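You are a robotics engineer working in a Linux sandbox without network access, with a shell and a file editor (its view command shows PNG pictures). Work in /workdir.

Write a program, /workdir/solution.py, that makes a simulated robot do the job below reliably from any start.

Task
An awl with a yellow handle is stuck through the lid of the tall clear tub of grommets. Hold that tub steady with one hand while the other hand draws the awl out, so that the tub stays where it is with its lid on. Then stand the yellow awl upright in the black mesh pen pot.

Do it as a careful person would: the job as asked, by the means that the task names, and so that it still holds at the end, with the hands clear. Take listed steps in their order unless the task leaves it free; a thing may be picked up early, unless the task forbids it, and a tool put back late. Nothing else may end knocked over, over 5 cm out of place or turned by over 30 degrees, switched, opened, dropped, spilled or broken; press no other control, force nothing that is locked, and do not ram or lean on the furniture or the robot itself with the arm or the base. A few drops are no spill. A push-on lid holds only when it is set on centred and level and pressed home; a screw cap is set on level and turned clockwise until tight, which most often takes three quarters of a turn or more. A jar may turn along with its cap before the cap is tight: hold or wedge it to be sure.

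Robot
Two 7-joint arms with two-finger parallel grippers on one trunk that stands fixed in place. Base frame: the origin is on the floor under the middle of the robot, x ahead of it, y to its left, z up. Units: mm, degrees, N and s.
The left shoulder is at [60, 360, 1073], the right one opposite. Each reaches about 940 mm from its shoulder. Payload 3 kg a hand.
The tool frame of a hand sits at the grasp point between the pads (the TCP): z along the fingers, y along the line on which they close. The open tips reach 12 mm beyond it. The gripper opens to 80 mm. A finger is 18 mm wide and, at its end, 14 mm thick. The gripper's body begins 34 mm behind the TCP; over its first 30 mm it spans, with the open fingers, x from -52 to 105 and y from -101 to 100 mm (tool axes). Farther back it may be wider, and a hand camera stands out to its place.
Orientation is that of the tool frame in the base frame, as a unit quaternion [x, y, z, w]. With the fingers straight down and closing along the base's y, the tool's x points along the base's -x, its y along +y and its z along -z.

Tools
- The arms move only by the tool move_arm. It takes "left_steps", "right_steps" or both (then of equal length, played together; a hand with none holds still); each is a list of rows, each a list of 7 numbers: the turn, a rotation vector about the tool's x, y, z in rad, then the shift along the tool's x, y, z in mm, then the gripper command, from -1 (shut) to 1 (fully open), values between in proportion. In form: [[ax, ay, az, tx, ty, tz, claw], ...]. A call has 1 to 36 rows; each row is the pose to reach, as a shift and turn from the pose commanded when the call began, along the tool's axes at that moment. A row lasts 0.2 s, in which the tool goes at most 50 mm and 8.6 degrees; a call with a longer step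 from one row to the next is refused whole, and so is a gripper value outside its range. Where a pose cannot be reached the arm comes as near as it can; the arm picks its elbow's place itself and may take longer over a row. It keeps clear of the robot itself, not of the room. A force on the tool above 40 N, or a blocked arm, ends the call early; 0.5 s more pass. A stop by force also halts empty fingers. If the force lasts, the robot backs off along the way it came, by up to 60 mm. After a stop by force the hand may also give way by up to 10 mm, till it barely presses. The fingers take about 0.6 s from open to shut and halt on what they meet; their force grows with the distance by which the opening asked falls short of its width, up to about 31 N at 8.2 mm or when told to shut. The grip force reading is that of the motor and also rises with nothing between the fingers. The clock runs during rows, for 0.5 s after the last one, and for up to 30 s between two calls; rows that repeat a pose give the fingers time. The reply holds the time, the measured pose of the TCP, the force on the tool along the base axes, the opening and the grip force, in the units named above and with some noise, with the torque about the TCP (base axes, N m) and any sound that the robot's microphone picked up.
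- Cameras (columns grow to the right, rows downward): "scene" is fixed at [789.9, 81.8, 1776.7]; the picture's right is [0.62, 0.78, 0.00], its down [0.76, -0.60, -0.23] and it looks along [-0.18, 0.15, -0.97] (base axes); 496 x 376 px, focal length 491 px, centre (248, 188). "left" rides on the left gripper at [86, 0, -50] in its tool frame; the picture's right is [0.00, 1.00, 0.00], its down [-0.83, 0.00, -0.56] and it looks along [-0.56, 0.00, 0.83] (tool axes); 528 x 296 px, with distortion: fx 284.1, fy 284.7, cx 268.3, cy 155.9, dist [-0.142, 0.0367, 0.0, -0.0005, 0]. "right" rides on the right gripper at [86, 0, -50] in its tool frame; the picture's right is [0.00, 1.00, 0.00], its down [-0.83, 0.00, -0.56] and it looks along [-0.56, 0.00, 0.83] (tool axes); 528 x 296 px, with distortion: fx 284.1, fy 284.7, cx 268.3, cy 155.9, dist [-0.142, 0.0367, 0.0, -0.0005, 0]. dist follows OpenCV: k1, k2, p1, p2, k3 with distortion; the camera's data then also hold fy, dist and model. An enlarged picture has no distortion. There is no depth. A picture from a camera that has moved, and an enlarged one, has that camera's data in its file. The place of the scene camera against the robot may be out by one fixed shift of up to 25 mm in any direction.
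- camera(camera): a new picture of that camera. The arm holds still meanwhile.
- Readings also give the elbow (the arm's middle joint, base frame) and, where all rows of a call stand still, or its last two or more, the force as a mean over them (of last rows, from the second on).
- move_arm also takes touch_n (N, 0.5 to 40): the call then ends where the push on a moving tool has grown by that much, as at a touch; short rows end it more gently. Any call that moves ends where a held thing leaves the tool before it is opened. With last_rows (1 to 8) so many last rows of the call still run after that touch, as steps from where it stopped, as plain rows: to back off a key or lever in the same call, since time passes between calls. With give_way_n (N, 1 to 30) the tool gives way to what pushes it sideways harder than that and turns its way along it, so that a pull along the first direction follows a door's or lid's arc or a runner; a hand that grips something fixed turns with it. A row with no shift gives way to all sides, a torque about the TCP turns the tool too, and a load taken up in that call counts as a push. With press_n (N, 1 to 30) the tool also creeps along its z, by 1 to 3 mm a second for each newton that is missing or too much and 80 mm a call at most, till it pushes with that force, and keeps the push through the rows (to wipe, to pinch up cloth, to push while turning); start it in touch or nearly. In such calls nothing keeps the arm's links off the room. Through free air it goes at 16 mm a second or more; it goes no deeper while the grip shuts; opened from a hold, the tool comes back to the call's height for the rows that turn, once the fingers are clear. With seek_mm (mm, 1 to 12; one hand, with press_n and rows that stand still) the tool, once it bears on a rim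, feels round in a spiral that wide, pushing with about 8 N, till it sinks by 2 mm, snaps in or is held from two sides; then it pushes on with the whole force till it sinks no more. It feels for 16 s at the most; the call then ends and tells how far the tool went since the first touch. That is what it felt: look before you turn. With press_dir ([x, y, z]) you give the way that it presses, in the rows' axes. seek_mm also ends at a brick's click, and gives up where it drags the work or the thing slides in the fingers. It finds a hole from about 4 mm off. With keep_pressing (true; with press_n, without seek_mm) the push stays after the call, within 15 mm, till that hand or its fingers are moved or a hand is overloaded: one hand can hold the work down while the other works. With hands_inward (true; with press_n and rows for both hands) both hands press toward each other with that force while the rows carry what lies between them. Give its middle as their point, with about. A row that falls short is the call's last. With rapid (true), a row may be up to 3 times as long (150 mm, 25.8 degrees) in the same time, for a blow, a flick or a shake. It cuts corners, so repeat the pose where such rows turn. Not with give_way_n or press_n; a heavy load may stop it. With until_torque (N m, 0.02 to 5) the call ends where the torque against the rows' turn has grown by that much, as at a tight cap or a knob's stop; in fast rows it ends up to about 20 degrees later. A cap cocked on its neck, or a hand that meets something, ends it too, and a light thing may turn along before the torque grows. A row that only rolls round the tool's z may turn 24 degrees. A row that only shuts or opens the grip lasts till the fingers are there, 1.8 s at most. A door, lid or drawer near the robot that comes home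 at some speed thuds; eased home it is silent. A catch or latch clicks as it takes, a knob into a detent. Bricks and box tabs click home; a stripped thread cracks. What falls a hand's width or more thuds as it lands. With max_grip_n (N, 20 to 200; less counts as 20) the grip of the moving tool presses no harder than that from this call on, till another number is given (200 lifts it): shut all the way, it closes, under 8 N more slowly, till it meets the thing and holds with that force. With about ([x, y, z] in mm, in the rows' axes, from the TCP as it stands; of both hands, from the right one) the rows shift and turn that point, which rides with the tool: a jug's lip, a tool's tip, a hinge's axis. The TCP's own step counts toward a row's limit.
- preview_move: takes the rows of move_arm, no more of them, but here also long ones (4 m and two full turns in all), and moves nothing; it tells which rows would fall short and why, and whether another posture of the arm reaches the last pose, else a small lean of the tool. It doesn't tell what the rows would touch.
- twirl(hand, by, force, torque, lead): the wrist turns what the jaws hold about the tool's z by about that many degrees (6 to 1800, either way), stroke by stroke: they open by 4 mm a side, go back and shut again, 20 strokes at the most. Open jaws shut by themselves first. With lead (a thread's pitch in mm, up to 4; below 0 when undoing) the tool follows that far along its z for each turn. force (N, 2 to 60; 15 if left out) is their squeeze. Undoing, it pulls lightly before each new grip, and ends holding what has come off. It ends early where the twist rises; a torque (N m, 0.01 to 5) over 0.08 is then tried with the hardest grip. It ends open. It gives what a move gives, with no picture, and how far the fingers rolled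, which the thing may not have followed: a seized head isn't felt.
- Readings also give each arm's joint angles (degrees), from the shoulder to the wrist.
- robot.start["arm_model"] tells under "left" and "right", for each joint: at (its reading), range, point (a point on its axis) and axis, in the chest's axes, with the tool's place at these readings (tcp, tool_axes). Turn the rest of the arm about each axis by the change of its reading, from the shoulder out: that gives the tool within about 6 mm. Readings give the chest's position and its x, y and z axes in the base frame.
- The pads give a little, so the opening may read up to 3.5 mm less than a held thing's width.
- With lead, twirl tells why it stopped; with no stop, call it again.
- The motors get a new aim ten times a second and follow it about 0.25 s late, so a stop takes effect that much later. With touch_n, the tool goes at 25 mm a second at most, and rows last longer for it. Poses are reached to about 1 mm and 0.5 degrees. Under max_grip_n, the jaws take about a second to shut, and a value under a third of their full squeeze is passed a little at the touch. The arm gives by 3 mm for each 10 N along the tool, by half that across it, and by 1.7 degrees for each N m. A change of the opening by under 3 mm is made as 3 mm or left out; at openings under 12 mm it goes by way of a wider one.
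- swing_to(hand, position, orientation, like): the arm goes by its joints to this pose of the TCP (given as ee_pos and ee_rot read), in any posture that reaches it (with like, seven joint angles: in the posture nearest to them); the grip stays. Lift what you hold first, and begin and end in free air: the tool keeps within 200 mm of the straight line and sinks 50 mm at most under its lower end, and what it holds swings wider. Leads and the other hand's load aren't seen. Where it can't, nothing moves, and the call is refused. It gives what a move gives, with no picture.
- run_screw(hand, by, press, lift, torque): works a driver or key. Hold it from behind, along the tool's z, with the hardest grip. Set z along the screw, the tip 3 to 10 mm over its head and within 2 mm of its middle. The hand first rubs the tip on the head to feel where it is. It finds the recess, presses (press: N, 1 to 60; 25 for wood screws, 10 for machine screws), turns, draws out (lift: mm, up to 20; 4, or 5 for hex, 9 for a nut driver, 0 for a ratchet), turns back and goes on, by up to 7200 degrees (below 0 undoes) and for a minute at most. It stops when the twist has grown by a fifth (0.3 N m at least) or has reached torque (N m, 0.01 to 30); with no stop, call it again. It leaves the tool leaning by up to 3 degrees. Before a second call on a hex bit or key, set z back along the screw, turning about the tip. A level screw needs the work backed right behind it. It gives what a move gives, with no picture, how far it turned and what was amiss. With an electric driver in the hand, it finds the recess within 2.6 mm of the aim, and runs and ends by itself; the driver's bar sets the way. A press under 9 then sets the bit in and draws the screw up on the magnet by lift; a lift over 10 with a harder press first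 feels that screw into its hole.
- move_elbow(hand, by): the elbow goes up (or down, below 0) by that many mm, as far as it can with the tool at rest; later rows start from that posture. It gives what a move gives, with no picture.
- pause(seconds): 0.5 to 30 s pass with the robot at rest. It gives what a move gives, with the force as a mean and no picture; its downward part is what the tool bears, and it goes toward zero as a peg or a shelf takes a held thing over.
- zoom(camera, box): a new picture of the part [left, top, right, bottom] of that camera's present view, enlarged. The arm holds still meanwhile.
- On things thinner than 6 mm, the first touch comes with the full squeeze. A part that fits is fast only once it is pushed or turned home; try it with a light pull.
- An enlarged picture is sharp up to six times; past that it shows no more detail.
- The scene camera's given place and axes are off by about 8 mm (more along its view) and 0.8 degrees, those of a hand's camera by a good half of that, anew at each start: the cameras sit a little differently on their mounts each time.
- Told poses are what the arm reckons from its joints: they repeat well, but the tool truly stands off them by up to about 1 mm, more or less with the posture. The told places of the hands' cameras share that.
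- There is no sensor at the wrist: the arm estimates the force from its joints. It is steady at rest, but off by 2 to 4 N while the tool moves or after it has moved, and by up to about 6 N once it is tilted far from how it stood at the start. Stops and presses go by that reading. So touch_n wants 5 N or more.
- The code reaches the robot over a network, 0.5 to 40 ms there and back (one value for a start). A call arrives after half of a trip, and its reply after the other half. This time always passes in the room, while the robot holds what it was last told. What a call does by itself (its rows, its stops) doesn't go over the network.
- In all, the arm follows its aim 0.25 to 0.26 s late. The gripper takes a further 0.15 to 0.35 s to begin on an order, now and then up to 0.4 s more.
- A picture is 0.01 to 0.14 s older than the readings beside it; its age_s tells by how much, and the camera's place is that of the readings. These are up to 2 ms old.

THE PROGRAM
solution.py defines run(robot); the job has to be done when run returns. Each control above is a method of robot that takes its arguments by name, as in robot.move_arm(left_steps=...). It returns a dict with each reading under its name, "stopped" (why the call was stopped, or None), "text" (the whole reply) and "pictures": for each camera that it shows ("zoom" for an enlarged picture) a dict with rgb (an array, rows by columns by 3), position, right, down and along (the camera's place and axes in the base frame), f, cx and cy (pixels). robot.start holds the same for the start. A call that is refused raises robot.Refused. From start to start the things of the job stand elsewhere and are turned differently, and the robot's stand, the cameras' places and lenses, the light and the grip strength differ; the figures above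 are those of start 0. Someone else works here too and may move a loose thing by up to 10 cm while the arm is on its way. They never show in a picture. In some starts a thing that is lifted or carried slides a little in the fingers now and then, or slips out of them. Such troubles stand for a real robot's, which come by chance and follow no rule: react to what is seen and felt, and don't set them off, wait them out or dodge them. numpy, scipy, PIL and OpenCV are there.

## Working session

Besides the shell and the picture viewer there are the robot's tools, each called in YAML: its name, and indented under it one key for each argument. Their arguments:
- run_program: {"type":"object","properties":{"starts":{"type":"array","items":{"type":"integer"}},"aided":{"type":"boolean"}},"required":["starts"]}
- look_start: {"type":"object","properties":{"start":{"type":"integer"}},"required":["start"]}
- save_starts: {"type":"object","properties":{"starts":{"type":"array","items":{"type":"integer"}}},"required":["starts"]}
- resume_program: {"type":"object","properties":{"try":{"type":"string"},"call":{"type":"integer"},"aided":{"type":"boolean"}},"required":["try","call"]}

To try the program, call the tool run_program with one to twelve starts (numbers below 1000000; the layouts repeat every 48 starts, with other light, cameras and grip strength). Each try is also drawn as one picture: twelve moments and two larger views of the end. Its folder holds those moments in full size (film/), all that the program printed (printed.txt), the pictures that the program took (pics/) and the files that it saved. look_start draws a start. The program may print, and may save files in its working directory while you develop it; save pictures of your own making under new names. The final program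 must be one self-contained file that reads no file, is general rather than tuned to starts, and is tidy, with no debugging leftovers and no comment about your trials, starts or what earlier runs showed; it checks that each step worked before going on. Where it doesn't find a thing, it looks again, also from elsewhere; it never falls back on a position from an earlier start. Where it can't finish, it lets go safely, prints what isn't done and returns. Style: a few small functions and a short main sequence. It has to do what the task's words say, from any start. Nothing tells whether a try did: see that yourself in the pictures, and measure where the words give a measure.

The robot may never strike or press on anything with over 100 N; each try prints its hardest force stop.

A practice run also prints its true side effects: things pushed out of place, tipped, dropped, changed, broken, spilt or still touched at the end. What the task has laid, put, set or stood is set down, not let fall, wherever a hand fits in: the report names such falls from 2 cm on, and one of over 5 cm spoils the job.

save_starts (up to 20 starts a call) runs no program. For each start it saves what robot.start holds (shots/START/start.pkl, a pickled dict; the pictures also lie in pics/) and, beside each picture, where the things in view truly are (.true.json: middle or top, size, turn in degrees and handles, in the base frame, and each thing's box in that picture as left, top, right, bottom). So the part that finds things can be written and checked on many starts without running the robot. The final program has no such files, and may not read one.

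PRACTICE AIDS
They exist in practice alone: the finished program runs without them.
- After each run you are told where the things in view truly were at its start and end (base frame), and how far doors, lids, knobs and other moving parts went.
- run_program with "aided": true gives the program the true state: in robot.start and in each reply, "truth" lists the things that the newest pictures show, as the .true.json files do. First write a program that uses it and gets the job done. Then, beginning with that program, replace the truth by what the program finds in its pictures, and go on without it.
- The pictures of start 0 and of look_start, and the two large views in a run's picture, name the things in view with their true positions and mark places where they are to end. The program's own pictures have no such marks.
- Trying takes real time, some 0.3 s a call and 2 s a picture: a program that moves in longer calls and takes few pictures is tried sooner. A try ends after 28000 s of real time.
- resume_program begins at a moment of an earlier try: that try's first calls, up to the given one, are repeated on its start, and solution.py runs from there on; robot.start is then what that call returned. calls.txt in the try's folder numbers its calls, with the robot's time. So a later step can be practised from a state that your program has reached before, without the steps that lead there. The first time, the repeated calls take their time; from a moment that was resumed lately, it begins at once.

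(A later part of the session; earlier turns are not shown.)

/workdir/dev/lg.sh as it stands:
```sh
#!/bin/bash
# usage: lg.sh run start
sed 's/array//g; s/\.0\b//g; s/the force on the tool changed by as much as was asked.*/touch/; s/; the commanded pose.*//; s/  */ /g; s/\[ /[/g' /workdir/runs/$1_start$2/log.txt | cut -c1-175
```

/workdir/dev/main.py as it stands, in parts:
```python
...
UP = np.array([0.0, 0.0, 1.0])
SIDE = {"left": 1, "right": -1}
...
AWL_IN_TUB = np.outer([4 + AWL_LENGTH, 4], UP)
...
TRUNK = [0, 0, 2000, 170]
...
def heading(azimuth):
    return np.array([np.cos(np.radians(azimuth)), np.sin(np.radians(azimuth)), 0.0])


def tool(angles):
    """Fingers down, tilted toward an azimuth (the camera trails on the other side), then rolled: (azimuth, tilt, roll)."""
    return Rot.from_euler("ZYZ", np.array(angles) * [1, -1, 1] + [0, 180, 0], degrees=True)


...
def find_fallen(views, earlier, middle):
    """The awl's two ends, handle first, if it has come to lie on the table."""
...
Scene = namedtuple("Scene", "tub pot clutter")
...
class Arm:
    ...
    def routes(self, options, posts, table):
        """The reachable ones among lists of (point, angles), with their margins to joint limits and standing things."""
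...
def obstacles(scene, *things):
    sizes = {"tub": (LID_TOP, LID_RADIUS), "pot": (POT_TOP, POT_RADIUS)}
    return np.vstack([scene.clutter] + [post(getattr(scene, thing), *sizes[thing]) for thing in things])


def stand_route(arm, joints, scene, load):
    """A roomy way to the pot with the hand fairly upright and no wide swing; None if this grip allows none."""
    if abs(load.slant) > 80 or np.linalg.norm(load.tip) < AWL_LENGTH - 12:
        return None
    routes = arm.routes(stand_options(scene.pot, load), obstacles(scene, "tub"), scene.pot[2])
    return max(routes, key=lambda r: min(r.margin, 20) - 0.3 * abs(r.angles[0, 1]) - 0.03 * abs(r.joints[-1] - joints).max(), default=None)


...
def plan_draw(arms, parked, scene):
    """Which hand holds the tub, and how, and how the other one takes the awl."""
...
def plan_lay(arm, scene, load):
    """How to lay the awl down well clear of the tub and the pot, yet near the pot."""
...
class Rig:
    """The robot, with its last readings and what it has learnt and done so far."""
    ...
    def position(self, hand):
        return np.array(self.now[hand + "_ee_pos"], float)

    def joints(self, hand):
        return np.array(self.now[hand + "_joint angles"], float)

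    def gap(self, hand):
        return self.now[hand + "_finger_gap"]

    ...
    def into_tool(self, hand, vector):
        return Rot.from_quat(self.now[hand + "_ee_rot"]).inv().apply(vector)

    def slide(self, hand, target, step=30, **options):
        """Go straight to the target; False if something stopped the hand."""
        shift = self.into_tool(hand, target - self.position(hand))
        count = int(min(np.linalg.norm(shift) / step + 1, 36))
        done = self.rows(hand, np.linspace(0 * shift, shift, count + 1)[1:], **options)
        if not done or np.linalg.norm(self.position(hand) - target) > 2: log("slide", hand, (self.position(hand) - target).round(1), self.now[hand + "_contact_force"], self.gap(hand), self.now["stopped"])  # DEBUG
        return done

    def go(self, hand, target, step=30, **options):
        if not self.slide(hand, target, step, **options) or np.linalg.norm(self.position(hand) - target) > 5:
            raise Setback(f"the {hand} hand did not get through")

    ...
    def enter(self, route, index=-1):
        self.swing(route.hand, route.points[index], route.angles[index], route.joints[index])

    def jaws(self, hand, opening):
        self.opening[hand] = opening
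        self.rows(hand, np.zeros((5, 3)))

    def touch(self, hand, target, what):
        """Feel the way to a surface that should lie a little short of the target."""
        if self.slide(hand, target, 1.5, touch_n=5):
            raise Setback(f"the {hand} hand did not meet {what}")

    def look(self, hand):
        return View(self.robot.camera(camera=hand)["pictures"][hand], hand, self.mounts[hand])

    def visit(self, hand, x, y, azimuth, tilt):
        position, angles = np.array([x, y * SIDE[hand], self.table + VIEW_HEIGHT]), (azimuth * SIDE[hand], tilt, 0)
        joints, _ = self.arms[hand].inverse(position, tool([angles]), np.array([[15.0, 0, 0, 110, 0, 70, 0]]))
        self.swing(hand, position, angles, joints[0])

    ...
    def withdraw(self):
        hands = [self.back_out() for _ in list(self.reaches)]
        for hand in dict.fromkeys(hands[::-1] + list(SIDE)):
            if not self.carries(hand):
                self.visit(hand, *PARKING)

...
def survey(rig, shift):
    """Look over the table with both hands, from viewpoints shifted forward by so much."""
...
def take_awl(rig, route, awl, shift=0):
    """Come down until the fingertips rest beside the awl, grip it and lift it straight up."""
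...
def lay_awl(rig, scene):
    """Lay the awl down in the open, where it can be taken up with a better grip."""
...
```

run_program:
  starts: [32,34,35,36,37,38]
  aided: true

```text
start 32: the program ran to its end; ended at 373 s after 187 calls; force stops 0; side effects: none; picture: runs/032_start32/film.png
truly, at the start (base frame, mm): tall tub middle [600.0, -38.0, 812.0], turned -90.0 degrees; grommet awl middle [599.0, -38.0, 819.0], turned -70.0 degrees; pen pot middle [651.0, 384.0, 809.0], turned -37.0 degrees; tall tub lid middle [600.0, -38.0, 863.0], turned -90.0 degrees
truly, at the end (base frame, mm): tall tub middle [604.0, -35.0, 812.0], turned -96.0 degrees; grommet awl middle [631.0, 373.0, 819.0], turned -142.0 degrees; pen pot middle [651.0, 384.0, 809.0], turned -37.0 degrees; tall tub lid middle [604.0, -35.0, 863.0], turned -97.0 degrees
Looking again, because the awl is not in the fingers.
Looking again, because the left hand did not get through.
Changing the grip, because this grip does not bring the awl into the pot.
Changing the grip, because this grip does not bring the awl into the pot.
Done: the awl stands in the pen pot.

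start 34: the program ran to its end; ended at 371 s after 192 calls; force stops 0; side effects: none; picture: runs/032_start34/film.png
truly, at the start (base frame, mm): tall tub middle [650.0, -40.0, 812.0], turned -90.0 degrees; grommet awl middle [649.0, -40.0, 819.0], turned -70.0 degrees; pen pot middle [568.0, 152.0, 809.0], turned -30.0 degrees; tall tub lid middle [650.0, -40.0, 863.0], turned -90.0 degrees
truly, at the end (base frame, mm): tall tub middle [656.0, -39.0, 812.0], turned -99.0 degrees; grommet awl middle [613.0, -5.0, 765.0], turned 172.0 degrees; pen pot middle [568.0, 152.0, 809.0], turned -30.0 degrees
Looking again, because the awl is not in the fingers.
Looking again, because the awl lies where it cannot be taken up.
Looking again, because the awl lies where it cannot be taken up.
Looking again, because the awl lies where it cannot be taken up.
Looking again, because the awl lies where it cannot be taken up.
Looking again, because the awl lies where it cannot be taken up.
Looking again, because the awl lies where it cannot be taken up.
Looking again, because the awl lies where it cannot be taken up.
Looking again, because the awl lies where it cannot be taken up.
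Looking again, because the awl lies where it cannot be taken up.
Not done: the awl is not seen to stand in the pen pot.

start 35: the program ran to its end; ended at 340 s after 182 calls; force stops 0; side effects: none; picture: runs/032_start35/film.png
truly, at the start (base frame, mm): tall tub middle [563.0, -100.0, 812.0], turned -90.0 degrees; grommet awl middle [562.0, -100.0, 819.0], turned -70.0 degrees; pen pot middle [460.0, 136.0, 809.0], turned 174.0 degrees; tall tub lid middle [563.0, -100.0, 863.0], turned -90.0 degrees
truly, at the end (base frame, mm): tall tub middle [562.0, -98.0, 812.0], turned -88.0 degrees; grommet awl middle [576.0, -41.0, 765.0], turned -124.0 degrees; pen pot middle [460.0, 136.0, 809.0], turned 174.0 degrees
truly, parts that move: tool case lid turns from 0 (shut) to 105 (open) degrees: -0 at the start, -0 to -0 on the way, -0 at the end
Looking again, because the awl is not in the fingers.
Looking again, because the awl is not to be seen.
Looking again, because the awl lies where it cannot be taken up.
Looking again, because the awl is not to be seen.
Looking again, because the awl lies where it cannot be taken up.
Looking again, because the awl lies where it cannot be taken up.
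Looking again, because the awl is not to be seen.
Looking again, because the awl is not to be seen.
Looking again, because the awl lies where it cannot be taken up.
Looking again, because the awl is not to be seen.
Not done: the awl is not seen to stand in the pen pot.

start 36: the program ran to its end; ended at 361 s after 192 calls; force stops 0; side effects: none; picture: runs/032_start36/film.png
truly, at the start (base frame, mm): tall tub middle [650.0, -57.0, 812.0], turned -90.0 degrees; grommet awl middle [649.0, -57.0, 819.0], turned -70.0 degrees; pen pot middle [497.0, 35.0, 809.0], turned -148.0 degrees; tall tub lid middle [650.0, -57.0, 863.0], turned -90.0 degrees
truly, at the end (base frame, mm): tall tub middle [655.0, -53.0, 812.0], turned -97.0 degrees; grommet awl middle [553.0, -29.0, 765.0], turned -66.0 degrees; pen pot middle [497.0, 35.0, 809.0], turned -148.0 degrees
Looking again, because the awl is not in the fingers.
Looking again, because the awl lies where it cannot be taken up.
Looking again, because the awl lies where it cannot be taken up.
Looking again, because the awl lies where it cannot be taken up.
Looking again, because the awl lies where it cannot be taken up.
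Looking again, because the awl lies where it cannot be taken up.
Looking again, because the awl lies where it cannot be taken up.
Looking again, because the awl lies where it cannot be taken up.
Looking again, because the awl lies where it cannot be taken up.
Looking again, because the awl lies where it cannot be taken up.
Not done: the awl is not seen to stand in the pen pot.

start 37: the program ran to its end; ended at 318 s after 156 calls; force stops 0; side effects: none; picture: runs/032_start37/film.png
truly, at the start (base frame, mm): tall tub middle [601.0, -100.0, 812.0], turned -90.0 degrees; grommet awl middle [600.0, -100.0, 819.0], turned -70.0 degrees; pen pot middle [620.0, 279.0, 809.0], turned 171.0 degrees; tall tub lid middle [601.0, -100.0, 863.0], turned -90.0 degrees
truly, at the end (base frame, mm): tall tub middle [599.0, -103.0, 812.0], turned -90.0 degrees; grommet awl middle [638.0, 266.0, 817.0], turned 135.0 degrees; pen pot middle [624.0, 277.0, 809.0], turned 175.0 degrees; tall tub lid middle [599.0, -103.0, 863.0], turned -92.0 degrees
truly, parts that move: tool case lid turns from 0 (shut) to 105 (open) degrees: -0 at the start, -0 to -0 on the way, -0 at the end
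Looking again, because the awl is not in the fingers.
Looking again, because the left hand did not get through.
Looking again, because the left hand did not get through.
Done: the awl stands in the pen pot.

start 38: the program ran to its end; ended at 300 s after 154 calls; force stops 1, the hardest at 40 N; side effects: none; picture: runs/032_start38/film.png
truly, at the start (base frame, mm): tall tub middle [700.0, -128.0, 812.0], turned -90.0 degrees; grommet awl middle [699.0, -128.0, 819.0], turned -70.0 degrees; pen pot middle [693.0, 159.0, 809.0], turned 168.0 degrees; tall tub lid middle [700.0, -128.0, 863.0], turned -90.0 degrees
truly, at the end (base frame, mm): tall tub middle [699.0, -130.0, 812.0], turned -90.0 degrees; grommet awl middle [688.0, 164.0, 808.0], turned -6.0 degrees; pen pot middle [692.0, 165.0, 809.0], turned 176.0 degrees; tall tub lid middle [699.0, -130.0, 863.0], turned -90.0 degrees
truly, parts that move: tool case lid turns from 0 (shut) to 105 (open) degrees: -0 at the start, -0 to -0 on the way, -0 at the end
Looking again, because the awl is not in the fingers.
Changing the grip, because this grip does not bring the awl into the pot.
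Looking again, because the right arm was stopped.
Changing the grip, because this grip does not bring the awl into the pot.
Done: the awl stands in the pen pot.
```

```bash
cd /workdir; for s in 32 37 38; do echo == $s; bash dev/lg.sh 032 $s | sed 's/, \[\[.*//; s/ \[\[.*//; s/(//g; s/)//g' | awk '/SETBACK/{f=1} f' | grep -v -E '^find (pen|tub)|touch$' | cut -c1-140; done; for s in 34 35 36; do bash dev/lg.sh 032 $s | grep fallen | head -3; done
```

```text
== 32
SETBACK 102.7 the awl is not in the fingers None
find awl 40 [680.5 377. 760.2] 0.13
fallen [637.09056927 100.10956209 765.69189089] 96 0.59 0.34 middle [631. 155. 766.]
pick left [276. -45. 0.] 20
take [0.3 0.4 0.2] 45 [7.4 -0.4 21.8]
trace pinched t 147.2 gap 1.6 F [0.1, 1, 0.7] [-31.1, -0.6, -15.7], [631, 157, 765], 90
slide left [0.3 0.2 -98.5] [0.8, 1.4, -0.5] 0 stopped in row 5 left hand: the held thing left the tool
SETBACK 148.3 the left hand did not get through stopped in row 5 left hand: the held thing left the tool
lay [642. 150. 776.] [180. -45. 0.] 35
trace laid t 184.3 gap 0 F [1.6, -1.1, 2.1] [-17.4, -9.3, 0. ], [630, 159, 765], 90
slide left [-0.8 -1.8 -1. ] [0.7, 0.1, -0.2] 27.9 None
find awl 40 [675. 381. 760.2] 0.16
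fallen [631.39512947 99.04871899 765.69189089] 94 0.61 0.34 middle [628. 154. 766.]
pick left [274. -45. 0.] 18
take [0.5 -0.1 0. ] 45 [7.9 -0.5 22. ]
trace pinched t 240 gap 1.6 F [1.2, 0.9, 0.1] [-30. , 0.2, -14.9], [628, 157, 765], 90
trace lifted t 243.9 gap 1.6 F [1.2, 1.6, -0.3] [-30.8, -0.1, -14.6], [627, 157, 894], 92
lay [641. 150. 776.] [180. -45. 0.] 35
trace laid t 260.7 gap 1.6 F [-0.1, 0, 0.9] [-30.2, 0.3, -14.9], [610, 150, 765], 90
slide left [-2. -0. -0.8] [2, -0.3, -0.7] 28.5 None
find awl 40 [679.5 374.5 760.2] 0.12
fallen [554.01218346 146.30201007 765.69189089] 2 0.72 0.37 middle [609. 148. 766.]
pick left [182. -45. 0.] 23
take [-0.6 -0.2 -0.3] 45 [67.8 -0.2 81.5]
trace pinched t 321.7 gap 11.3 F [0.9, -0.6, 0.7] [28.4, 0.2, 43.2], [610, 148, 765], 89
trace lifted t 325.6 gap 11.3 F [1, 1.1, 0.2] [29.1, 0.3, 42.7], [611, 148, 896], 89
stand [210. 34. 0.] 61
trace lookout t 331.7 gap 10.8 F [0.6, 1.6, -0.8] [29.4, 0.5, 43.5], [748, 440, 1012], 33
trace entry t 333.1 gap 10.8 F [1.6, 1.4, 0.3] [29.3, 1.1, 43.7], [604, 357, 965], 10
down [-0.2 0. 0.9]
trace down t 343.1 gap 10.8 F [0.7, 0.5, 0.9] [29.1, 0.6, 43.8], [631, 373, 819], 10
trace stood t 351.1 gap 25.7 F [0.9, 1.3, -0.7] [133.3, -0.3, 149.9], [631, 373, 819], 11
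find awl 40 [622.5 368.5 760.2] 0.74
== 37
SETBACK 100.5 the awl is not in the fingers None
find awl 40 [624.5 304. 759.6] 0.16
fallen [687.27090915 123.13473286 765.077132 ] 204 0.77 0.4 middle [637. 101. 765.]
pick left [24. -30. 0.] 28
take [-0.1 -0.1 -0.1] 60 [85.9 0. 61. ]
trace pinched t 150 gap 11.2 F [0.6, -4.1, 1.5] [39.2, 0.1, 34.1], [635, 100, 765], 89
trace lifted t 153.9 gap 11.2 F [0.6, -1.8, 0.9] [38.9, 0.6, 33.8], [635, 101, 895], 89
slide left [0.4 0.4 -6.2] [1.9, -2.6, -0.5] 0 stopped in row 9 left hand: the held thing left the tool
SETBACK 156.2 the left hand did not get through stopped in row 9 left hand: the held thing left the tool
find awl 40 [627.5 304. 759.6] 0.18
fallen [668.40591453 129.83843791 765.077132 ] 194 0.62 0.29 middle [615. 116. 765.]
pick left [14. -45. 0.] 15
take [0.1 -0.2 -0.3] 45 [67.4 0.2 81.2]
trace pinched t 208.3 gap 11.5 F [2.1, -4, -2.1] [30.4, -1.6, 42.7], [613, 114, 766], 90
slide left [0.2 -0.5 -58.8] [1.3, -4, -1.7] 0 stopped in row 10 left hand: the held thing left the tool
SETBACK 210.6 the left hand did not get through stopped in row 10 left hand: the held thing left the tool
find awl 40 [645. 269.5 759.6] 0.17
fallen [674.56295201 140.15823382 765.077132 ] 192 0.61 0.28 middle [620. 129. 765.]
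pick left [12. -30. 0.] 8
take [0.2 -0.3 0. ] 60 [86. 0.3 61.2]
trace pinched t 265.7 gap 11.2 F [1.5, -1.7, 0] [37.1, -0.7, 31.9], [622, 128, 766], 91
trace lifted t 269.8 gap 11.2 F [0.5, -1.4, -1.5] [37.3, -0.3, 32.4], [621, 129, 896], 91
stand [315. 49. 0.] 20
trace lookout t 275.5 gap 11.2 F [-0.3, 2.8, 1.1] [37. , -0.3, 31.6], [518, 382, 1019], 45
trace entry t 278.1 gap 11.2 F [0.5, 3, 3.5] [37.3, -0.2, 32.3], [656, 244, 968], 12
down [-0.1 0.1 -2.6]
trace down t 288.7 gap 11.2 F [-0.7, 3.3, 3.3] [37.6, -0. , 31.6], [633, 267, 818], 13
trace stood t 296.9 gap 26.3 F [-0.3, 3.8, 1.7] [167.6, 2.1, 112.9], [638, 266, 817], 17
find awl 40 [646. 259.5 759.6] 1.19
== 38
SETBACK 96.7 the awl is not in the fingers None
find awl 40 [679.5 128.5 759.6] 0.18
fallen [693.16156209 81.40591453 765.13966266] 284 0.58 0.25 middle [707. 28. 765.]
pick right [104. -15. 0.] 14
take [0.1 -0.1 -0.6] 75 [46.7 0.1 22.2]
trace pinched t 140.8 gap 1.2 F [0.2, -0.3, -1.3] [-8.4, 0.3, 7.6], [706, 29, 765], 88
trace lifted t 144.7 gap 1.2 F [0.9, -0.7, -1.6] [-7.9, -0.6, 6.9], [706, 29, 896], 88
lay [700. -350. 774.] [180. -15. 0.] 68
SETBACK 151.7 the right arm was stopped stopped right hand: the held thing left the tool
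lay [700. -350. 774.] [180. -15. 0.] 68
trace laid t 188.7 gap 0 F [1.2, 0.9, -0.4] [105.8, 4.8, 38.2], [812, -356, 765], 90
find awl 40 [709. 162. 759.6] 0.18
fallen [757. -356. 765.13966266] 0 0.73 0.43 middle [812. -356. 765.]
pick right [180. -30. 0.] 71
slide right [0. -0.4 10.3] [1.9, 1.1, -0.3] 28.1 stopped in row 16 right hand: the force on the tool passed its limit at 40 N the readings a
take [0. -0.4 0.2] 60 [85.9 -0.4 61.3]
trace pinched t 248.1 gap 11 F [2.4, 1, 0] [37.2, 0.5, 33.5], [812, -357, 765], 90
trace lifted t 252 gap 11 F [1.3, 0.6, -0.6] [37.1, 0.1, 33. ], [812, -356, 895], 90
stand [105. 49. 0.] 52
trace lookout t 258 gap 9.2 F [2.2, -0.3, -1.6] [39.3, 3.1, 35. ], [726, 17, 1015], 49
trace entry t 260 gap 9.2 F [2.8, -0.3, -3.4] [40. , 2.9, 34.5], [675, 206, 964], 16
down [0. -0.4 0.1]
trace down t 271.2 gap 9.2 F [1.7, -0.2, -3.2] [39.6, 2.7, 34.8], [684, 179, 817], 16
trace stood t 279.1 gap 26.2 F [4.9, -0.6, -1.9] [187.5, 2.5, 104. ], [688, 164, 808], 37
find awl 40 [689.5 189.5 759.6] 0.66
fallen [601.52703645 -61.69615506 766.12284235] 80 0.55 0.3 middle [611. -7. 766.]
fallen [601.52703645 -61.69615506 766.12284235] 80 0.51 0.29 middle [611. -7. 766.]
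fallen [604.21653798 -61.80536137 766.12284235] 82 0.55 0.31 middle [612. -7. 766.]
fallen [624.58075145 -74.18385807 765.83000435] 146 0.34 0.14 middle [579. -43. 766.]
fallen [624.58075145 -74.18385807 765.83000435] 146 0.36 0.16 middle [579. -43. 766.]
fallen [623.58075145 -73.18385807 765.83000435] 146 0.32 0.14 middle [578. -42. 766.]
fallen [568.15823382 -86.56295201 765.89484739] 102 0.59 0.33 middle [557. -32. 766.]
fallen [567.15823382 -85.56295201 765.89484739] 102 0.62 0.34 middle [556. -31. 766.]
fallen [565.47296355 -87.69615506 765.89484739] 100 0.57 0.32 middle [556. -33. 766.]
```

```bash
cd /workdir; cat > dev/e17.py <<'E'


def true_awl(rig, hand):
    """Ends of the lying awl from the truth (direction sign kept from the last known one)."""
    a = {t['name']: t for t in rig.robot.camera(camera='scene')['truth'] + rig.robot.camera(camera=hand)['truth']}.get('grommet awl')
    return a
def seen_awl(rig, hand, near):
    vs = []
    for az in (0, 60):
        rig.visit(hand, near[0] - 30, near[1] * SIDE[hand], az, 0); vs.append(rig.look(hand))
    return vs
def run(robot):
    rig=Rig(robot); T={t['name']:np.array([*t['centre'][:2],760.]) for t in robot.start['truth']}
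    scene=Scene(T['tall tub']-[1.5,0,0],T['pen pot'],np.array([TRUNK],float)); rig.scene=scene
    survey(rig,0); middle=np.array([600.,0,rig.table]); rig.withdraw()
    hold,draw=plan_draw(rig.arms,{h:rig.joints(h) for h in SIDE},scene); hand=draw.hand
    take_awl(rig,draw,scene.tub+AWL_IN_TUB); lay_awl(rig,scene); rig.withdraw()
    for dist,rel,tilt,press in ((20,180,45,5),(10,90,45,5),(20,-90,20,5),(20,0,45,3),(60,135,45,5),(85,-60,30,5)):
        awl=find_fallen(survey(rig,0),rig.first_views,middle); rig.withdraw()
        az=np.degrees(np.arctan2(*(awl[1]-awl[0])[1::-1])); a=az+rel; t=np.radians(tilt)
        # the hand slants back toward azimuth a, and pulls that way
        spot=awl[0]+dist*heading(az)+(5 if dist<40 else 1)*UP
        p=spot-tool((a,-tilt,0)).apply([-9,0,12])
        rs=[r for arm in rig.arms.values() for r in arm.routes([[(p+h,(a,-tilt,0)) for h in (0*UP,50*heading(a),130*UP)]],obstacles(scene,'tub','pot'),rig.table)]
        if not rs: print(dist,rel,tilt,'no route'); continue
        r=max(rs,key=lambda r:r.margin); hand=r.hand
        rig.jaws(hand,0); rig.enter(r); rig.go(hand,p+15*UP); b=true_awl(rig,hand)
        rig.touch(hand,p-12*UP,'x'); h=rig.position(hand)[2]-p[2]
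        ok=rig.slide(hand,rig.position(hand)+50*heading(a),4,press_n=press,press_dir=list(rig.into_tool(hand,-UP))); h2=rig.position(hand)[2]-p[2]
        rig.slide(hand,rig.position(hand)+130*UP); c=true_awl(rig,hand); d=np.subtract(c['centre'],b['centre'])
        print(dist,rel,tilt,press,ok,'h %.1f %.1f'%(h,h2),'moved along %.0f across %.0f'%(d@heading(a),d@heading(a+90)),'yaw',b['yaw'],c['yaw'])
        rig.jaws(hand,80); rig.withdraw()
E
cat dev/main.py dev/e17.py > solution.py
```

```text
(no output)
```

run_program:
  starts: [26,12]
  aided: true

```text
start 26: the program ran to its end; ended at 311 s after 180 calls; force stops 0; side effects: none; picture: runs/033_start26/film.png
truly, at the start (base frame, mm): tall tub middle [650.0, -76.0, 812.0], turned -90.0 degrees; grommet awl middle [649.0, -76.0, 819.0], turned -70.0 degrees; pen pot middle [659.0, 405.0, 809.0], turned -43.0 degrees; tall tub lid middle [650.0, -76.0, 863.0], turned -90.0 degrees
truly, at the end (base frame, mm): tall tub middle [650.0, -76.0, 812.0], turned -90.0 degrees; grommet awl middle [607.0, 188.0, 765.0], turned -63.0 degrees; pen pot middle [659.0, 405.0, 809.0], turned -43.0 degrees
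20 180 45 5 True h -0.1 0.0 moved along 46 across -1 yaw -166.0 -178.0
10 90 45 no route
20 -90 20 5 True h 0.8 -10.2 moved along 12 across 0 yaw -178.0 92.0
20 0 45 3 True h 0.6 -4.4 moved along 2 across -0 yaw 92.0 92.0
60 135 45 5 True h -1.4 1.5 moved along 34 across -2 yaw 92.0 99.0
85 -60 30 5 True h -2.8 -6.1 moved along 19 across -8 yaw 99.0 -63.0

start 12: the program ran to its end; ended at 309 s after 180 calls; force stops 0; side effects: none; picture: runs/033_start12/film.png
truly, at the start (base frame, mm): tall tub middle [700.0, -215.0, 812.0], turned -90.0 degrees; grommet awl middle [699.0, -215.0, 819.0], turned -70.0 degrees; pen pot middle [525.0, 228.0, 809.0], turned -63.0 degrees; tall tub lid middle [700.0, -215.0, 863.0], turned -90.0 degrees
truly, at the end (base frame, mm): tall tub middle [701.0, -215.0, 812.0], turned -90.0 degrees; grommet awl middle [493.0, -1.0, 765.0], turned -76.0 degrees; pen pot middle [525.0, 228.0, 809.0], turned -63.0 degrees
20 180 45 5 True h 0.3 0.4 moved along 38 across 1 yaw 14.0 1.0
10 90 45 no route
20 -90 20 5 True h 0.5 -8.1 moved along 11 across -1 yaw 1.0 -88.0
20 0 45 3 True h 0.2 -5.2 moved along 7 across -1 yaw -88.0 -89.0
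60 135 45 5 True h -1.3 1.0 moved along 38 across -3 yaw -89.0 90.0
85 -60 30 5 True h -2.8 -6.2 moved along 14 across -6 yaw 90.0 -76.0
```

```bash
cd /workdir; cat > dev/e18.py <<'E'


def truth(rig, hand):
    return {t['name']: t for t in rig.robot.camera(camera=hand)['truth']}.get('grommet awl')
def inhand(rig,hand):
    a=truth(rig,hand); return '%s g%.1f'%(a and rig.into_tool(hand,a['centre']-rig.position(hand)).round().astype(int),rig.gap(hand))
def run(robot):
    global trace
    trace=lambda *a:None
    rig=Rig(robot); T={t['name']:np.array([*t['centre'][:2],760.]) for t in robot.start['truth']}
    scene=Scene(T['tall tub']-[1.5,0,0],T['pen pot'],np.array([TRUNK],float)); rig.scene=scene
    survey(rig,0); middle=np.array([600.,0,rig.table]); rig.withdraw()
    hold,draw=plan_draw(rig.arms,{h:rig.joints(h) for h in SIDE},scene); hand=draw.hand
    take_awl(rig,draw,scene.tub+AWL_IN_TUB); lay_awl(rig,scene); rig.withdraw(); awl=None
    for tilt in (45,30,15)*3:
        if awl is None:
            rig.jaws(hand,80); awl=find_fallen(survey(rig,0),rig.first_views,middle); rig.withdraw()
        az=np.degrees(np.arctan2(*(awl[1]-awl[0])[1::-1])); g=awl[0]+6*heading(az)+10*UP
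        rs=[r for arm in rig.arms.values() for r in arm.routes([[(g+h*UP,(az+180,-tilt,0)) for h in (0,130,250)]],obstacles(scene,'tub','pot'),rig.table)]
        if not rs: print(tilt,'no route'); continue
        r=max(rs,key=lambda r:r.margin+100*(r.hand==hand)); hand=r.hand; o=[tilt]
        try:
            take_awl(rig,r,awl); o.append(inhand(rig,hand)); rig.go(hand,r.points[2],15)
            s=stand_route(rig.arms[hand],rig.joints(hand),scene,rig.load)
            if s: rig.enter(s); rig.enter(s,1); o.append(inhand(rig,hand)); rig.enter(s)
            lay=plan_lay(rig.arms[hand],scene,rig.load); lay_awl(rig,scene)
            c=np.array(truth(rig,hand)['centre'],float); d=-heading(lay.angles[0,0]); awl=np.array([c-55.5*d,c+55.5*d])
        except Setback as e:
            o.append('LOST z%d %s'%(rig.position(hand)[2],e)); rig.load=None; rig.withdraw(); awl=None
        print(*o)
E
cat dev/main.py dev/e18.py > solution.py
```

```text
(no output)
```

run_program:
  starts: [26,12,32,37]
  aided: true

```text
start 26: the program ran to its end; ended at 522 s after 214 calls; force stops 2, the hardest at 40 N; side effects: none; picture: runs/034_start26/film.png
truly, at the start (base frame, mm): tall tub middle [650.0, -76.0, 812.0], turned -90.0 degrees; grommet awl middle [649.0, -76.0, 819.0], turned -70.0 degrees; pen pot middle [659.0, 405.0, 809.0], turned -43.0 degrees; tall tub lid middle [650.0, -76.0, 863.0], turned -90.0 degrees
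truly, at the end (base frame, mm): tall tub middle [648.0, -76.0, 812.0], turned -90.0 degrees; grommet awl middle [654.0, 150.0, 765.0], turned -180.0 degrees; pen pot middle [659.0, 405.0, 809.0], turned -43.0 degrees; tall tub lid middle [648.0, -76.0, 863.0], turned -90.0 degrees
45 [26 -1 41] g11.4 [27 -1 41] g11.4
30 [38  1 35] g11.1 [38  0 34] g11.1
15 [45  0 21] g11.1 [46  0 22] g11.1
45 [28  0 43] g11.4 [29  0 43] g11.4
30 [38  0 34] g11.1 [39 -1 34] g11.1
15 [46  0 22] g11.1 [46 -1 21] g11.1
45 [27  0 42] g11.4 [29  0 42] g11.4
30 [38  0 34] g11.1 [39  0 35] g11.1
15 [46  0 22] g11.1 [46  0 22] g11.1

start 12: the program ran to its end; ended at 520 s after 214 calls; force stops 1, the hardest at 40 N; side effects: none; picture: runs/034_start12/film.png
truly, at the start (base frame, mm): tall tub middle [700.0, -215.0, 812.0], turned -90.0 degrees; grommet awl middle [699.0, -215.0, 819.0], turned -70.0 degrees; pen pot middle [525.0, 228.0, 809.0], turned -63.0 degrees; tall tub lid middle [700.0, -215.0, 863.0], turned -90.0 degrees
truly, at the end (base frame, mm): tall tub middle [700.0, -215.0, 812.0], turned -90.0 degrees; grommet awl middle [529.0, 0.0, 765.0], turned 0.0 degrees; pen pot middle [525.0, 228.0, 809.0], turned -63.0 degrees; tall tub lid middle [700.0, -215.0, 863.0], turned -90.0 degrees
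45 [27  0 42] g11.1 [28  0 42] g11.1
30 [38  0 33] g10.8 [38  0 33] g10.8
15 [46  0 21] g10.8 [46  0 22] g10.8
45 [28  0 42] g11.1 [28  0 42] g11.1
30 [38  0 34] g10.8 [39  0 33] g10.8
15 [46  0 21] g10.8 [46  0 22] g10.8
45 [28  0 42] g11.1 [29  0 42] g11.1
30 [37  0 33] g10.8 [38  0 34] g10.8
15 [45  0 21] g10.8 [45  0 22] g10.8

start 32: the program ran to its end; ended at 294 s after 134 calls; force stops 0; side effects: none; picture: runs/034_start32/film.png
truly, at the start (base frame, mm): tall tub middle [600.0, -38.0, 812.0], turned -90.0 degrees; grommet awl middle [599.0, -38.0, 819.0], turned -70.0 degrees; pen pot middle [651.0, 384.0, 809.0], turned -37.0 degrees; tall tub lid middle [600.0, -38.0, 863.0], turned -90.0 degrees
truly, at the end (base frame, mm): tall tub middle [600.0, -38.0, 812.0], turned -90.0 degrees; grommet awl middle [761.0, 402.0, 765.0], turned 141.0 degrees; pen pot middle [651.0, 384.0, 809.0], turned -37.0 degrees
45 [28  0 42] g11.3 LOST z986 the left hand did not get through
30 [39  0 34] g11.1 [40 -1 36] g9.6
15 [46  1 22] g11.1 [45  0 27] g9.9
swing left [ -53.   33.   53.   87.  -16.   79. -119.] [ -18.5   11.9   22.8  113.4  -25.2   43.4 -123.1] stopped (left hand): the held thing left the tool; the commanded pose is now the measured one
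45 [11  0 57] g9.4 LOST z1038 the left arm was stopped
30 no route
15 no route
45 no route
30 no route
15 no route

start 37: the program crashed; ended at 245 s after 116 calls; force stops 0; side effects: none; picture: runs/034_start37/film.png
truly, at the start (base frame, mm): tall tub middle [601.0, -100.0, 812.0], turned -90.0 degrees; grommet awl middle [600.0, -100.0, 819.0], turned -70.0 degrees; pen pot middle [620.0, 279.0, 809.0], turned 171.0 degrees; tall tub lid middle [601.0, -100.0, 863.0], turned -90.0 degrees
truly, at the end (base frame, mm): tall tub middle [599.0, -100.0, 812.0], turned -90.0 degrees; grommet awl middle [1058.0, 255.0, 765.0], turned 115.0 degrees; pen pot middle [620.0, 279.0, 809.0], turned 171.0 degrees; tall tub lid middle [599.0, -100.0, 863.0], turned -90.0 degrees
45 [26  0 40] g11.2 [26  0 41] g11.2
30 LOST z856 the left hand did not get through
15 [43  0 21] g11.2 [43  0 21] g11.2 LOST z1060 the left arm was stopped
Traceback (most recent call last):
  File "solution.py", line 699, in run
    rig.jaws(hand,80); awl=find_fallen(survey(rig,0),rig.first_views,middle); rig.withdraw()
                           ~~~~~~~~~~~^^^^^^^^^^^^^^^^^^^^^^^^^^^^^^^^^^^^^^
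  File "solution.py", line 178, in find_fallen
    raise Setback("the awl is not to be seen")
<run_path>.Setback: the awl is not to be seen
```

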